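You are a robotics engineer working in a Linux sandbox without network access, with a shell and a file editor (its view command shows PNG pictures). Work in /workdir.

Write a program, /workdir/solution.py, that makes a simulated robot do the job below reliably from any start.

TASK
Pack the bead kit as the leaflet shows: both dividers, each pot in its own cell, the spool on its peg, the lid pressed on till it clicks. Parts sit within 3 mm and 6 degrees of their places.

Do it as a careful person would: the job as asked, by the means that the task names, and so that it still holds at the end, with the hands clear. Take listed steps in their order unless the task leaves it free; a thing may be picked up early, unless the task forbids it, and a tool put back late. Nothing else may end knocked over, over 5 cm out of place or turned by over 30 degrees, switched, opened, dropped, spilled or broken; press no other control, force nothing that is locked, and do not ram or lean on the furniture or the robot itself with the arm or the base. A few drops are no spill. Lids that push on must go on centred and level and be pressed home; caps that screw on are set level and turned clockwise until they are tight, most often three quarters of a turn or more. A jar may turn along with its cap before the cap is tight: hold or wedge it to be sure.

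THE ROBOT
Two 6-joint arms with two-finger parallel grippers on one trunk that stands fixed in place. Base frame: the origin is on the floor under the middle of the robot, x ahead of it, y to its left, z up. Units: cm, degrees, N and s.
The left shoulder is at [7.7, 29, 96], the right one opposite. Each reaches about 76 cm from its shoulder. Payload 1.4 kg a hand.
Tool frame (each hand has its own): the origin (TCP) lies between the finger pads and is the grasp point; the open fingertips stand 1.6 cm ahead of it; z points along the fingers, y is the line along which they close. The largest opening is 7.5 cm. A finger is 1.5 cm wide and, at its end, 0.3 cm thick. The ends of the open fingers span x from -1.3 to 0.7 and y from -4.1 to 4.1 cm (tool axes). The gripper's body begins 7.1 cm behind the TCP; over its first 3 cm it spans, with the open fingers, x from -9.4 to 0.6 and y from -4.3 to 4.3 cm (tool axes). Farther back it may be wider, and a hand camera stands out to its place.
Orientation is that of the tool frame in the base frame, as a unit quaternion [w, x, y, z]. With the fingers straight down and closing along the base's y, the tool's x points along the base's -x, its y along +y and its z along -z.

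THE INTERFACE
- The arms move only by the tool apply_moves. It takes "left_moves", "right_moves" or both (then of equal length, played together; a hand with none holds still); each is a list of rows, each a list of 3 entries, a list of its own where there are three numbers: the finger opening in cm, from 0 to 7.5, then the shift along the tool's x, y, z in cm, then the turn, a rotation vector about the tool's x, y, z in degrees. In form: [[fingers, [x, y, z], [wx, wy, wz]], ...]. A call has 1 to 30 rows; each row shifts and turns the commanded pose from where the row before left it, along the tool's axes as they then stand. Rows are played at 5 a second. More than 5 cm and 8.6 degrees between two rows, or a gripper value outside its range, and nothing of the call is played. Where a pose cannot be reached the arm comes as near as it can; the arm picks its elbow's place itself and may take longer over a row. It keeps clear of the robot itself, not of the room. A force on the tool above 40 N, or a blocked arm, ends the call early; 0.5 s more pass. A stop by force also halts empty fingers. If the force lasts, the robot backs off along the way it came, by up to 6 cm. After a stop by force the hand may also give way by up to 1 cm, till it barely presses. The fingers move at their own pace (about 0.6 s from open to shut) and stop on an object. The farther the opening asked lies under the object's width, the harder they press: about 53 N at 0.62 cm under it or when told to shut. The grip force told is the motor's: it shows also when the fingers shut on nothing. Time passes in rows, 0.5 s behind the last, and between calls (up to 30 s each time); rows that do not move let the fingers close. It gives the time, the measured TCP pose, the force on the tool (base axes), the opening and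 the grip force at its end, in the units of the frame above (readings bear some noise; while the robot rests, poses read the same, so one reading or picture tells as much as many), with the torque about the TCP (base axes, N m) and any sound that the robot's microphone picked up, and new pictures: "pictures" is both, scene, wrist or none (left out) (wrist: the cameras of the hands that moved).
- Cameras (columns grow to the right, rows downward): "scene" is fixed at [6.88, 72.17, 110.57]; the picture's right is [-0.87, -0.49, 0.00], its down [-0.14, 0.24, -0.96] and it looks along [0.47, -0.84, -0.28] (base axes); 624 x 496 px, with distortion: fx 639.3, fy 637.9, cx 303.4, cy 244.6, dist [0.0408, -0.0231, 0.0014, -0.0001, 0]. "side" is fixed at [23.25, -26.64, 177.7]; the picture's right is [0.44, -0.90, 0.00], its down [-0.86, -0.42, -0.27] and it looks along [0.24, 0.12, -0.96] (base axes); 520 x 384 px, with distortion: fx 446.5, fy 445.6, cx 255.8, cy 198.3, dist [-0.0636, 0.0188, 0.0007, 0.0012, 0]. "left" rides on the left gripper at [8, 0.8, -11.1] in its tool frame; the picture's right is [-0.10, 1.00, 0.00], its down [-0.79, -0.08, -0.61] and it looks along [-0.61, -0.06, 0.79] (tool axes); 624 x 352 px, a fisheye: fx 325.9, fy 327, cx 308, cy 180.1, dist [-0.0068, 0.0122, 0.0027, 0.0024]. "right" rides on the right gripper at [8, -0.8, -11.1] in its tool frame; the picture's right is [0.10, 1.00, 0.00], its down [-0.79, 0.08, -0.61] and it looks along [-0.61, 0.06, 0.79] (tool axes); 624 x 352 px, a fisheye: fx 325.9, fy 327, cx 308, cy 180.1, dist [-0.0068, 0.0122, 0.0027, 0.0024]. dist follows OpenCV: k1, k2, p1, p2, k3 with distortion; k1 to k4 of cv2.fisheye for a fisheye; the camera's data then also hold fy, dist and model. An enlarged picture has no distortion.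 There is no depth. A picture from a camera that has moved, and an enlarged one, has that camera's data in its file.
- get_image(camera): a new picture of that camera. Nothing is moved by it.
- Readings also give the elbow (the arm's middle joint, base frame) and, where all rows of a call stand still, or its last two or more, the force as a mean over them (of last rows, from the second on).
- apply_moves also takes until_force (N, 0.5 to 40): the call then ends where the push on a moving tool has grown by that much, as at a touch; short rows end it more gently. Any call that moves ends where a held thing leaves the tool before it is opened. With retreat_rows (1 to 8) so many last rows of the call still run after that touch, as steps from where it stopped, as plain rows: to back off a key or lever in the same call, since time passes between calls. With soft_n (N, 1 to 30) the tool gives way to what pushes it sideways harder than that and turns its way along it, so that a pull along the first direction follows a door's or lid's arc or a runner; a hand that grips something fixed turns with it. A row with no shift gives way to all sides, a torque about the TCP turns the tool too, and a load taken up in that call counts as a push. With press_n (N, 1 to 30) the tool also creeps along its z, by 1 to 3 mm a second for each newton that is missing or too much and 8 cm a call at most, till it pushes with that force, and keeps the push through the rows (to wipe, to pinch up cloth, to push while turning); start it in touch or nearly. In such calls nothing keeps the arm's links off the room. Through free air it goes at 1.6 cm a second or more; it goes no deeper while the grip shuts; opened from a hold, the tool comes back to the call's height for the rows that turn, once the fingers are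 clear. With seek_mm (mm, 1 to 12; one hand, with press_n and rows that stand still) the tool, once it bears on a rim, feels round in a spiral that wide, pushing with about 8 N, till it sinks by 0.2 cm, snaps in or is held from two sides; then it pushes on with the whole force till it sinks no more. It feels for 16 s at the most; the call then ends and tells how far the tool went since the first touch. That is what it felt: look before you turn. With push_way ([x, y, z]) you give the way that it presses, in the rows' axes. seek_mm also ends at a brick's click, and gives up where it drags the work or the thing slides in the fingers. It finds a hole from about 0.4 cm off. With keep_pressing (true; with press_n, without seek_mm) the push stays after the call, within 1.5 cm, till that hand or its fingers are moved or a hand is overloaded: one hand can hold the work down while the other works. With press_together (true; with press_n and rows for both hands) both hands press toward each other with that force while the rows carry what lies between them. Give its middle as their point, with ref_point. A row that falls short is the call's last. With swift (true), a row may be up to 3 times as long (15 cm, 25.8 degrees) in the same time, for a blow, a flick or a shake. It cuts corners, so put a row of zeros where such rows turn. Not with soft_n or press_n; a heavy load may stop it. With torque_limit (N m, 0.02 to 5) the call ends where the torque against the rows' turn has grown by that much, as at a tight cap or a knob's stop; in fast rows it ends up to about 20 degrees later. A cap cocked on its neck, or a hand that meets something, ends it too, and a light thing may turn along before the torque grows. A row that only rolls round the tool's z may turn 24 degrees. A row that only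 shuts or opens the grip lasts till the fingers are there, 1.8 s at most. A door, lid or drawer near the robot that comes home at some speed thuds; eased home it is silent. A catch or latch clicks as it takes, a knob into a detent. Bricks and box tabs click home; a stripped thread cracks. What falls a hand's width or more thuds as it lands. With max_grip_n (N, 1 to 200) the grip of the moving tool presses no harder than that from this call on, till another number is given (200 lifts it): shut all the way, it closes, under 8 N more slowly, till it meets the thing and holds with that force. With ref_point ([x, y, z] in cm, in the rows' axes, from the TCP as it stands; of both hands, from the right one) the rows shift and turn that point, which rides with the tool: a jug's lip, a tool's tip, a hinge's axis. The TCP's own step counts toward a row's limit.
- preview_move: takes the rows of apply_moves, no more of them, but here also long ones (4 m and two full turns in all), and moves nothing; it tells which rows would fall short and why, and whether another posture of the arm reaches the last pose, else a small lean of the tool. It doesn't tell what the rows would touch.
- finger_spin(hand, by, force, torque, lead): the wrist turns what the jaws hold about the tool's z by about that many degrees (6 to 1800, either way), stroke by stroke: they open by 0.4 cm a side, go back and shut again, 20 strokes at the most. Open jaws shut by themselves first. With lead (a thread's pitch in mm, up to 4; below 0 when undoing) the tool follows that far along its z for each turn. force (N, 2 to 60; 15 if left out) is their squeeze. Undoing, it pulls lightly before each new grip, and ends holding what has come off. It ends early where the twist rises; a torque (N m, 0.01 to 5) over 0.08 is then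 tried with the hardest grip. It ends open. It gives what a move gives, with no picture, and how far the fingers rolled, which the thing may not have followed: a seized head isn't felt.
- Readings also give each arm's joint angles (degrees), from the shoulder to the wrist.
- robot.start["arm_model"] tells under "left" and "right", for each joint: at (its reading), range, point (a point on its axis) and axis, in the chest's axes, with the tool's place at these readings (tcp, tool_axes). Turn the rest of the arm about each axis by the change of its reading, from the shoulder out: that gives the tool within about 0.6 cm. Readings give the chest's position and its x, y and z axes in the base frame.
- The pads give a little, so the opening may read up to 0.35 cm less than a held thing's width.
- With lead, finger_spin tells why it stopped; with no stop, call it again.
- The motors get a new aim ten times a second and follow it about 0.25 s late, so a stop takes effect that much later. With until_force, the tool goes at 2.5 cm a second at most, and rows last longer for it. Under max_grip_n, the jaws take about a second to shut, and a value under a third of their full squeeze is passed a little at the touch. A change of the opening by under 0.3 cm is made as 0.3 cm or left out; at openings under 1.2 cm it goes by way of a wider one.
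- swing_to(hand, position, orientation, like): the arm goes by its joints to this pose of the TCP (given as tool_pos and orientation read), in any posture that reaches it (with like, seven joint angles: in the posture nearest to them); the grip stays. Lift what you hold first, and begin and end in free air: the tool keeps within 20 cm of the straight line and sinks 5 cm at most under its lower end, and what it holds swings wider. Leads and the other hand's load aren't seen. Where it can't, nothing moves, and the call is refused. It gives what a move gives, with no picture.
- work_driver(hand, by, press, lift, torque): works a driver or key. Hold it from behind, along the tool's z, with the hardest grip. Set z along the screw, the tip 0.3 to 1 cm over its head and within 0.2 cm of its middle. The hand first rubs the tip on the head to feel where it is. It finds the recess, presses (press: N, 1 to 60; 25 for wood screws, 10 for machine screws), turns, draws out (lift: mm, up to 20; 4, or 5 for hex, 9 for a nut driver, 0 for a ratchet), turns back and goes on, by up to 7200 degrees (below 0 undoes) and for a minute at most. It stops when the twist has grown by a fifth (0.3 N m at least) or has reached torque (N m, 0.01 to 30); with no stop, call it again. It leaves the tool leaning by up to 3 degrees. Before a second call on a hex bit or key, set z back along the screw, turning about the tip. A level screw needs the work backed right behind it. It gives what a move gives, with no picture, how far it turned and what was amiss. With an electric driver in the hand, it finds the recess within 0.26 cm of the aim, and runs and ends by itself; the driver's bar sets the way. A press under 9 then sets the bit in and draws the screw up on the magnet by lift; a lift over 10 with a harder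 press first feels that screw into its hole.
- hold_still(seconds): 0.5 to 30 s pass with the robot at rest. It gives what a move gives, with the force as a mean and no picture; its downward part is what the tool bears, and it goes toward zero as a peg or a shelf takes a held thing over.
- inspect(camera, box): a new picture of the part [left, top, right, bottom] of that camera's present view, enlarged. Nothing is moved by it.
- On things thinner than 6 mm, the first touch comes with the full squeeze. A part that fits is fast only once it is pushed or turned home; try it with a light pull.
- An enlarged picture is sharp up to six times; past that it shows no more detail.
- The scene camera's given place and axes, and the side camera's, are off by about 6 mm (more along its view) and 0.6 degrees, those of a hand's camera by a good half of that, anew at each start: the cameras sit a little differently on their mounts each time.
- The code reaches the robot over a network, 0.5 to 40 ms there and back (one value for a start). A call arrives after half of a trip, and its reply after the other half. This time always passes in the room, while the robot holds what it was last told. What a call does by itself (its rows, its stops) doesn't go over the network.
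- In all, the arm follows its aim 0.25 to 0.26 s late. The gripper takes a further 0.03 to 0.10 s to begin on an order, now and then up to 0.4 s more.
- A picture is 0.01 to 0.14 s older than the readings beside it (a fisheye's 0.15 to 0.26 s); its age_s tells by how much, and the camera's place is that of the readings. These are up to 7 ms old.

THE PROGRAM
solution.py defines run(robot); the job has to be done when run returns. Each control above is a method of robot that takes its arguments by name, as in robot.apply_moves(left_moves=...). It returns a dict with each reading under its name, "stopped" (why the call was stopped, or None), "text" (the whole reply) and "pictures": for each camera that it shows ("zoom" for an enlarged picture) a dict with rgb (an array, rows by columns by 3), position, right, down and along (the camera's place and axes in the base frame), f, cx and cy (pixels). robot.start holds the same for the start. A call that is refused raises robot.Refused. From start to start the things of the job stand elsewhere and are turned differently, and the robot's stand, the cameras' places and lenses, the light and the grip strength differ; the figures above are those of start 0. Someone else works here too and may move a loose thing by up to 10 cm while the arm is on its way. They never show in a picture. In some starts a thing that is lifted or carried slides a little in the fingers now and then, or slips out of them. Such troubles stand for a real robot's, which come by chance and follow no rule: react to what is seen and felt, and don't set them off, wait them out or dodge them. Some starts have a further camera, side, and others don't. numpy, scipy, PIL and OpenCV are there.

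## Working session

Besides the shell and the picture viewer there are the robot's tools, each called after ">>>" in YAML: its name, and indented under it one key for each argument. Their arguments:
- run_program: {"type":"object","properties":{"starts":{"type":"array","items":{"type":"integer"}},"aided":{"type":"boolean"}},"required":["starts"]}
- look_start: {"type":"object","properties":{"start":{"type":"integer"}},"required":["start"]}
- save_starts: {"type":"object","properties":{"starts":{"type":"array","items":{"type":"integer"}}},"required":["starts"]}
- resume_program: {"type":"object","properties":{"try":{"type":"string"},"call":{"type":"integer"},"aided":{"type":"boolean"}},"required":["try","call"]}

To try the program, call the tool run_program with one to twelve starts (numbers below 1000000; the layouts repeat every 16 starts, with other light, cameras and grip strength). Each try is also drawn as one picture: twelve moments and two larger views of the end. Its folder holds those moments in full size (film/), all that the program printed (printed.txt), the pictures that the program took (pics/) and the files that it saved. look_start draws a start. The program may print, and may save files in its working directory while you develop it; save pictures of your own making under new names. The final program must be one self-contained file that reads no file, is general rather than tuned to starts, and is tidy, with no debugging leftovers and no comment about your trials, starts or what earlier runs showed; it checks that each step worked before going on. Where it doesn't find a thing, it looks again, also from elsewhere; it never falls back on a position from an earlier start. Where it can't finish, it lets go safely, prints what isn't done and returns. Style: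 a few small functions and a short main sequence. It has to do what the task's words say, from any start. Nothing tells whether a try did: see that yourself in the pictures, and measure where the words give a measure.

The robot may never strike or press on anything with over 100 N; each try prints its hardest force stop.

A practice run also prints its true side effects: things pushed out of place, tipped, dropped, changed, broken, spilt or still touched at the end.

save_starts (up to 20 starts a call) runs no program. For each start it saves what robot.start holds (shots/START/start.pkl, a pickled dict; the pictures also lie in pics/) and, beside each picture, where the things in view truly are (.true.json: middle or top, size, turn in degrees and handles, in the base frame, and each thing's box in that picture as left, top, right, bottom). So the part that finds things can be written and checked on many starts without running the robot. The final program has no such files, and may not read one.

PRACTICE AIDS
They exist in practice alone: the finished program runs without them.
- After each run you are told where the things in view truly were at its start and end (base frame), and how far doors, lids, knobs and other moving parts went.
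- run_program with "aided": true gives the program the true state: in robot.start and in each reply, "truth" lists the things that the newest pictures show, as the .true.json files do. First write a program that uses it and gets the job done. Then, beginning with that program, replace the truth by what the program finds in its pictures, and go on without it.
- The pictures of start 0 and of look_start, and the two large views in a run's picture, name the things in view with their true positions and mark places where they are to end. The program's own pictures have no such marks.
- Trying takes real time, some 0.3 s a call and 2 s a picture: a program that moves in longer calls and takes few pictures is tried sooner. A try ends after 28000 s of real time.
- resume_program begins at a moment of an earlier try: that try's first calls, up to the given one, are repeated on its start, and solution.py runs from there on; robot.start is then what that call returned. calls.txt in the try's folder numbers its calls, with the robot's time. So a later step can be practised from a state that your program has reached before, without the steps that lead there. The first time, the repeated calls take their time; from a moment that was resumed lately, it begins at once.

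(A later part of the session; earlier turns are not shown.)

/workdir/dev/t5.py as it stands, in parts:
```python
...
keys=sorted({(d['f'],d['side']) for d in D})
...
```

```bash
cd /workdir; cat dev/t4.py; cat dev/t5.py; cat dev/t6.py; cat solution.py | head -90; python3 -c "
import pickle
s=pickle.load(open('shots/0/start.pkl','rb'))
print(s.keys()); import json; print(s['arm_model']); print(s['text'][:3000])"
```

```text
import sys,glob;sys.path.insert(0,'dev')
from vis import *;from mont import mont
import vis
from kin import Arm,J
from fr2 import fine
np.set_printoptions(precision=2,suppress=True,linewidth=200,floatmode='fixed',sign=' ')
PART=np.array([[x,y,2.8] for x in(-2.3,-2.0) for y in(-4.1,4.1)])
def edges2(im,u,N,rng):
    t=np.arange(-rng-2,rng+2.1,.5);C=sample(im,u[:,None]+N[:,None]*t[:,None]);ok=(np.isfinite(C).all(-1)&purple(C)).all(1);C=np.nan_to_num(C).sum(-1)
    g=np.zeros(C.shape);g[:,1:-1]=C[:,:-2]-C[:,2:]
    i=np.clip(g.argmax(1),2,len(t)-3);r=np.arange(len(u));W=np.stack([g[r,i+j] for j in (-2,-1,0,1,2)],1);W=W-W.min(1,keepdims=True)+1e-6
    return t[i]+.5*(W@np.arange(-2,3))/W.sum(1),ok&(g[r,i]>20)
def fitc(p,T):
    im=p['rgb'].astype(np.float32);T0=T.copy();x=np.zeros(6);sig=np.array([3,3,3,5,5,5])
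    for rng in (90,50,25,12,6,4,3,3):
        X,N=outline(p,T,CASE);k=~((np.abs(X[:,0])<4.2)&(X[:,1]<-4)&(X[:,2]<1));X,N=X[k],N[k]
        u=proj(p,ap(T,X));d,g=edges(im,u,N,rng,purple);X,N,tg=X[g],N[g],(u+N*d[:,None])[g];n0=len(X)
        if rng<7:
            X2,N2=outline(p,T,PART);k=np.abs(X2[:,1])<4.05;X2,N2=X2[k],N2[k];u=proj(p,ap(T,X2));d,g=edges2(im,u,N2,rng)
            X2,N2,t2=X2[g],N2[g],(u+N2*d[:,None])[g]
            if USE: X,N,tg=np.vstack([X,X2]),np.vstack([N,N2]),np.vstack([tg,t2])
        f=lambda x:np.r_[((proj(p,ap(T0@pose(x[:3],x[3:]),X))-tg)*N).sum(1)/(rng/6),x/sig*(4 if rng>10 else 1)]
        x=least_squares(f,x,loss='cauchy').x;T=T0@pose(x[:3],x[3:])
    return T,X,N,tg,n0
USE=1
if __name__=='__main__':
  D=[]
  for f in sorted(glob.glob('runs/008*/log.pkl')):
    L=pickle.load(open(f,'rb'));Tc=L[-1]['Tc'];st=L[-1]['start']
    for l in L:
        if l['tag']=='c':
            p=l['pic'];C=campose(p);T,X,N,tg,n0=fitc(p,inv(C)@Tc)
            res=((proj(p,ap(T,X))-tg)*N).sum(1)
            tl=Tc@inv(T)@inv(C)@l['T']
            A=Arm(l['side'],st);q=fine(A,np.array(l['q'])[J],l['T'])
            D.append(dict(f=f,side=l['side'],p=p,T=T,X=X,N=N,tg=tg,n0=n0,C=C,Tc=Tc,read=l['T'],true=tl,q=q,A=A))
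            if 'start0' in f or 'start3' in f: print(f[9:16],l['side'][0],len(X),n0,'res %.2f %.2f'%(np.median(np.abs(res)),np.mean(np.abs(res)>1)),'dpos',tl[:3,3]-l['T'][:3,3],'drot',Rot.from_matrix(l['T'][:3,:3].T@tl[:3,:3]).as_rotvec(degrees=True),q.round().astype(int))
  pickle.dump(D,open('dev/D.pkl','wb'))
import sys,glob;sys.path.insert(0,'dev')
from vis import *;from mont import mont
np.set_printoptions(precision=2,suppress=True,linewidth=200,floatmode='fixed',sign=' ')
D=pickle.load(open('dev/D.pkl','rb'))
keys=sorted({(d['f'],d['side']) for d in D})
def err(d,x):
    A=d['A'];T=d['read']@inv(A.fk(d['q']))@A.fk(d['q']+x[:6])@pose(x[6:9],x[9:12])
    return np.r_[(T[:3,3]-d['true'][:3,3]),Rot.from_matrix(T[:3,:3].T@d['true'][:3,:3]).as_rotvec(degrees=True)]
for k in keys:
    S=[d for d in D if (d['f'],d['side'])==k and len(d['X'])>220]
    f=lambda x:np.r_[np.concatenate([err(d,x)/[.1,.1,.1,.3,.3,.2] for d in S]),x/([3]*6+[.3]*3+[.5]*3)]
    x=least_squares(f,np.zeros(12),loss='soft_l1').x;E=np.array([err(d,x) for d in S])
    print(k[0][9:16],k[1][0],len(S),'q',x[:6],'m',x[6:],'med',np.median(np.abs(E),0))
S=[d for d in D if 'start3' in d['f'] and d['side']=='right']
mont('dev/a.png',[draw(d['p'],inv(d['C'])@d['Tc'],CASE,d['tg']) for d in S[:8]],4,320)
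L=pickle.load(open('runs/008_start0/log.pkl','rb'));L2=pickle.load(open('runs/008_start11/log.pkl','rb'))
mont('dev/b.png',[l['pic']['rgb'][:,:,::-1] for l in L+L2 if l['tag'] in('f','fs')][:9],3,520)
import sys,glob,json;sys.path.insert(0,'dev')
from vis import *;from mont import mont
def balance(rgb):
    hsv=cv2.cvtColor(rgb.astype(np.float32),cv2.COLOR_RGB2HSV)
    m=(hsv[...,0]>18)&(hsv[...,0]<55)&(hsv[...,1]>.25)&(hsv[...,1]<.65)&(hsv[...,2]>70)
    t=np.median(rgb[m],0);return t,rgb*(np.array([180,150,105])/t).astype(np.float32)
R={}
for s in range(16):
    st=pickle.load(open(f'shots/{s}/start.pkl','rb'))
    for c,p in st['pictures'].items():
        t,im=balance(p['rgb']);R.setdefault('table '+c[:2],[]).append(cv2.cvtColor(np.float32([[t]]),cv2.COLOR_RGB2HSV)[0,0])
        hsv=cv2.cvtColor(im,cv2.COLOR_RGB2HSV)
        if c in('left','right'): R.setdefault('finger',[]).extend([hsv[230,200],hsv[230,430],hsv[320,300]])
        for th in json.load(open(f'shots/{s}/pics/000_{c}.true.json'))['things']:
            if 'box' not in th: continue
            b=th['box'];h=hsv[b[1]:b[3],b[0]:b[2]].reshape(-1,3);n=th['name']
            if len(h)<150: continue
            if 'pot' in n or 'short' in n or 'spool' in n or 'case' in n:
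                k=h[:,1]*h[:,2]*(np.abs(h[:,0]-36)>(5 if 'pot' in n else 40));v=h[k>np.percentile(k,85)]
                if len(v) and np.median(v[:,1]*v[:,2])>40: R.setdefault(n,[]).append(np.median(v,0))
            if 'spool' in n or 'long' in n:
                k=h[:,2]*(1-h[:,1]);v=h[k>np.percentile(k,88)]
                if len(v) and np.median(v[:,2])>120: R.setdefault(n+' w',[]).append(np.median(v,0))
for k,v in R.items(): print(k.ljust(22),len(v),*np.percentile(v,[3,50,97],axis=0).T)
import numpy as np, pickle, time, cv2
from scipy.spatial.transform import Rotation as Rot
np.set_printoptions(precision=2,suppress=True,linewidth=200)
def tool(p,yaw,pitch=0,roll=0):
    T=np.eye(4);T[:3,:3]=Rot.from_euler('z',yaw,degrees=True).as_matrix()@np.diag([-1,1,-1.])@Rot.from_euler('YX',[-pitch,roll],degrees=True).as_matrix();T[:3,3]=p;return T
def rpose(r,side):
    T=np.eye(4);w,x,y,z=r[side+'_orientation'];T[:3,:3]=Rot.from_quat([x,y,z,w]).as_matrix();T[:3,3]=r[side+'_tool_pos'];return T
def rows_to(A,B,g,step=3.0,n=None):
    rv=Rot.from_matrix(A[:3,:3].T@B[:3,:3]).as_rotvec(degrees=True); d=B[:3,3]-A[:3,3]
    n=n or int(max(1,np.ceil(np.linalg.norm(d)/step),np.ceil(np.linalg.norm(rv)/8)))
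    out=[];R=A[:3,:3]
    for i in range(n):
        out.append([g,(R.T@d/n).tolist(),(rv/n).tolist()]);R=R@Rot.from_rotvec(rv/n,degrees=True).as_matrix()
    return out
LOG=[];OUT=[]
class H:
    def __init__(s,robot,side):
        s.r=robot;s.side=side;s.last=robot.start;s.cmd=rpose(s.last,side);s.g=s.last[side+'_gripper_width'] if s.last[side+'_gripper_width']<7.4 else 7.5
    @property
    def T(s): return rpose(s.last,s.side)
    def go(s,T,g=None,step=3.0,n=None,still=0,tag='',**k):
        if g is not None: s.g=g
        rows=rows_to(s.cmd,T,s.g,step,n)+[[s.g,[0,0,0],[0,0,0]]]*still
        s.last=s.r.apply_moves(**{s.side+'_moves':rows},pictures='none',**k);s.cmd=T.copy()
        e=s.T[:3,3]-T[:3,3];er=Rot.from_matrix(s.T[:3,:3]@T[:3,:3].T).as_rotvec(degrees=True)
        OUT.append(' '.join(map(str,(tag,s.side,'t',s.last['time'],'cmd',T[:3,3],'err',e,er,'F',s.last[s.side+'_contact_force'],'w',s.last[s.side+'_gripper_width'],s.last['stopped']))))
        return s.last
    def snap(s,tag,box=None,cam=None):
        t=time.time()
        r=s.r.inspect(camera=cam or s.side,box=box) if box else s.r.get_image(camera=cam or s.side)
        p=list(r['pictures'].values())[0]
        LOG.append(dict(tag=tag,side=s.side,cam=cam or s.side,pic=p,T=s.T,truth=r.get('truth'),w=s.last[s.side+'_gripper_width'],q=s.last[s.side+'_joint angles'],box=box))
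        return p
def save(): pickle.dump(LOG,open('log.pkl','wb'));open('out.txt','w').write('\n'.join(OUT))
J=[0,1,3,4,5,6]
class Arm:
    def __init__(s,side,st):
        m=st['arm_model'][side]; c=np.array(st['chest position'])
        s.q0=np.array(m['at'])[J]; s.rng=np.array(m['range'])[J]; s.pt=np.array(m['point'])[J]+c; s.ax=np.array(m['axis'])[J]
        s.ax/=np.linalg.norm(s.ax,axis=1)[:,None]
        s.T0=np.eye(4); s.T0[:3,:3]=Rot.from_matrix(np.array(m['tool_axes']).T).as_matrix(); s.T0[:3,3]=m['tcp']+c
    def fk(s,q,jac=False):
        T=np.eye(4); A=[];P=[]
        for a,p,d in zip(s.ax,s.pt,np.radians(q-s.q0)):
            A.append(T[:3,:3]@a);P.append(T[:3,:3]@p+T[:3,3])
            M=np.eye(4);M[:3,:3]=Rot.from_rotvec(a*d).as_matrix();M[:3,3]=p-M[:3,:3]@p
            T=T@M
        T=T@s.T0
        if jac:
            A=np.array(A);P=np.array(P)
            return T,np.vstack([np.cross(A,T[:3,3]-P).T,A.T])
        return T
    def ik(s,T,q=None):
        q=s.q0.copy() if q is None else q.copy()
        for i in range(60):
            F,Jm=s.fk(q,True)
            e=np.r_[T[:3,3]-F[:3,3],20*Rot.from_matrix(T[:3,:3]@F[:3,:3].T).as_rotvec()]
            if np.linalg.norm(e)<0.01: break
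            Jm[3:]*=20
            dq=np.degrees(np.linalg.solve(Jm.T@Jm+0.5*np.eye(6),Jm.T@e))
            dq*=min(1,20/np.abs(dq).max())
            q=np.clip(q+dq,s.rng[:,0],s.rng[:,1])
        return q,np.linalg.norm(e)
def pose(p=(0,0,0),rv=(0,0,0)):
    T=np.eye(4);T[:3,:3]=Rot.from_rotvec(rv,degrees=True).as_matrix();T[:3,3]=p;return T
def six(T): return np.r_[T[:3,3],Rot.from_matrix(T[:3,:3]).as_rotvec(degrees=True)]
inv=np.linalg.inv
def ap(T,X): return X@T[:3,:3].T+T[:3,3]
def campose(p):
    T=np.eye(4);T[:3,:3]=Rot.from_matrix(np.array([p['right'],p['down'],p['along']]).T).as_matrix();T[:3,3]=p['position'];return T
def proj(p,X):
    x=X[...,:2]/X[...,2:]
    r=np.linalg.norm(x,axis=-1,keepdims=True)+1e-9
    if p.get('model')=='fisheye':
        t=np.arctan2(r*np.abs(X[...,2:]),X[...,2:]);k=p['dist'];x=x*np.sign(X[...,2:])/r*t*(1+k[0]*t**2+k[1]*t**4+k[2]*t**6+k[3]*t**8)
    elif 'dist' in p:
        k=p['dist'];x=x*(1+k[0]*r**2+k[1]*r**4)
    return x*[p['f'],p.get('fy',p['f'])]+[p['cx'],p['cy']]
def slab(l,w,z0,z1,r=0.0,n=4):
    a=np.radians(np.concatenate([np.linspace(0,90,n)+90*k for k in range(4)]))
    s=np.repeat([[1,1],[-1,1],[-1,-1],[1,-1]],n,0)
    xy=s*[l/2-r,w/2-r]+r*np.c_[np.cos(a),np.sin(a)]
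    return np.vstack([np.c_[xy,np.full(len(xy),z)] for z in (z0,z1)])
def run(robot):
    Hs={s:H(robot,s) for s in('left','right')}
    c=[t for t in robot.start['truth'] if 'bead case' in t['name']][0]
    Tc=pose([*c['centre'][:2],74],[0,0,c['yaw']]);CASE=slab(16.6,9.4,0,3)
    rng=np.random.default_rng(0)
    for s,sg in(('left',1),('right',-1)): Hs[s].go(tool([28,38*sg,98],0))
    for s,sg in(('left',1),('right',-1)):
dict_keys(['stopped', 'text', 'time', 'left_tool_pos', 'left_orientation', 'left_contact_force', 'left_moment', 'left_gripper_width', 'left_grip_force', 'left_joint angles', 'left_elbow', 'right_tool_pos', 'right_orientation', 'right_contact_force', 'right_moment', 'right_gripper_width', 'right_grip_force', 'right_joint angles', 'right_elbow', 'chest position', 'chest axes', 'pictures', 'arm_model'])
{'left': {'at': [31.23, 16.32, 0.0, 89.61, 74.11, 90.46, 31.31], 'range': [[-148.0, 173.0], [-88.0, 118.0], [0.0, 0.0], [2.0, 175.0], [-88.0, 88.0], [2.0, 178.0], [-118.0, 118.0]], 'point': [[6.0, 30.0, -4.09], [7.71, 28.96, 0.0], [7.71, 28.96, 0.0], [14.05, 25.11, 25.34], [35.6, 12.05, 24.38], [38.98, 10.0, 16.98], [35.62, 12.07, 13.45]], 'axis': [[0.0, 0.0, -1.0], [0.5185, 0.8551, 0.0], [0.0, 0.0, 0.0], [0.5185, 0.8551, 0.0], [0.5185, 0.8551, 0.0], [0.8551, -0.5185, -0.0006], [-0.0036, -0.0071, 1.0]], 'slides': [False, False, False, False, False, False, False], 'tcp': [31.26, 12.16, 0.34], 'tool_axes': [[-1.0, -0.0014, -0.0036], [-0.0014, 1.0, 0.0071], [0.0036, 0.0071, -1.0]]}, 'right': {'at': [-37.98, 4.51, 0.0, 104.11, 71.07, 90.61, -37.74], 'range': [[-148.0, 173.0], [-88.0, 118.0], [0.0, 0.0], [2.0, 175.0], [-88.0, 88.0], [2.0, 178.0], [-118.0, 118.0]], 'point': [[6.0, -30.0, -4.09], [7.58, -31.23, 0.0], [7.58, -31.23, 0.0], [9.21, -32.51, 26.32], [29.02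, -47.97, 24.18], [32.17, -50.43, 16.8], [29.04, -48.04, 13.25]], 'axis': [[0.0, 0.0, 1.0], [0.6154, 0.7882, 0.0], [0.0, 0.0, 0.0], [0.6154, 0.7882, 0.0], [0.6154, 0.7882, 0.0], [-0.7882, 0.6154, -0.0054], [-0.0023, -0.0117, -0.9999]], 'slides': [False, False, False, False, False, False, False], 'tcp': [24.62, -48.17, 0.16], 'tool_axes': [[-1.0, 0.0042, 0.0022], [0.0042, 0.9999, -0.0117], [-0.0023, -0.0117, -0.9999]]}}
time: 0.0
left_tool_pos: [31.26, 12.16, 96.34]
left_orientation: [0.002, -0.001, 1.0, 0.004]
left_contact_force: [-0.7, 0.7, 0.4]
left_moment: [0.0, 0.0, -0.01]
left_gripper_width: 7.51
left_grip_force: 0.1
left_joint angles: [31.2, 16.3, 0.0, 89.6, 74.1, 90.5, 31.3]
left_elbow: [14.11, 25.09, 121.31]
right_tool_pos: [24.62, -48.17, 96.17]
right_orientation: [-0.001, 0.002, 1.0, -0.006]
right_contact_force: [-0.3, -0.1, -0.8]
right_moment: [-0.01, 0.03, 0.0]
right_gripper_width: 7.51
right_grip_force: 0.0
right_joint angles: [-38.0, 4.5, 0.0, 104.1, 71.1, 90.6, -37.7]
right_elbow: [9.21, -32.48, 122.31]
chest position: [-0.01, -0.03, 95.99]
chest axes: [[1.0, 0.0, 0.0], [0.0, 1.0, 0.0], [0.0, 0.0, 1.0]]
```

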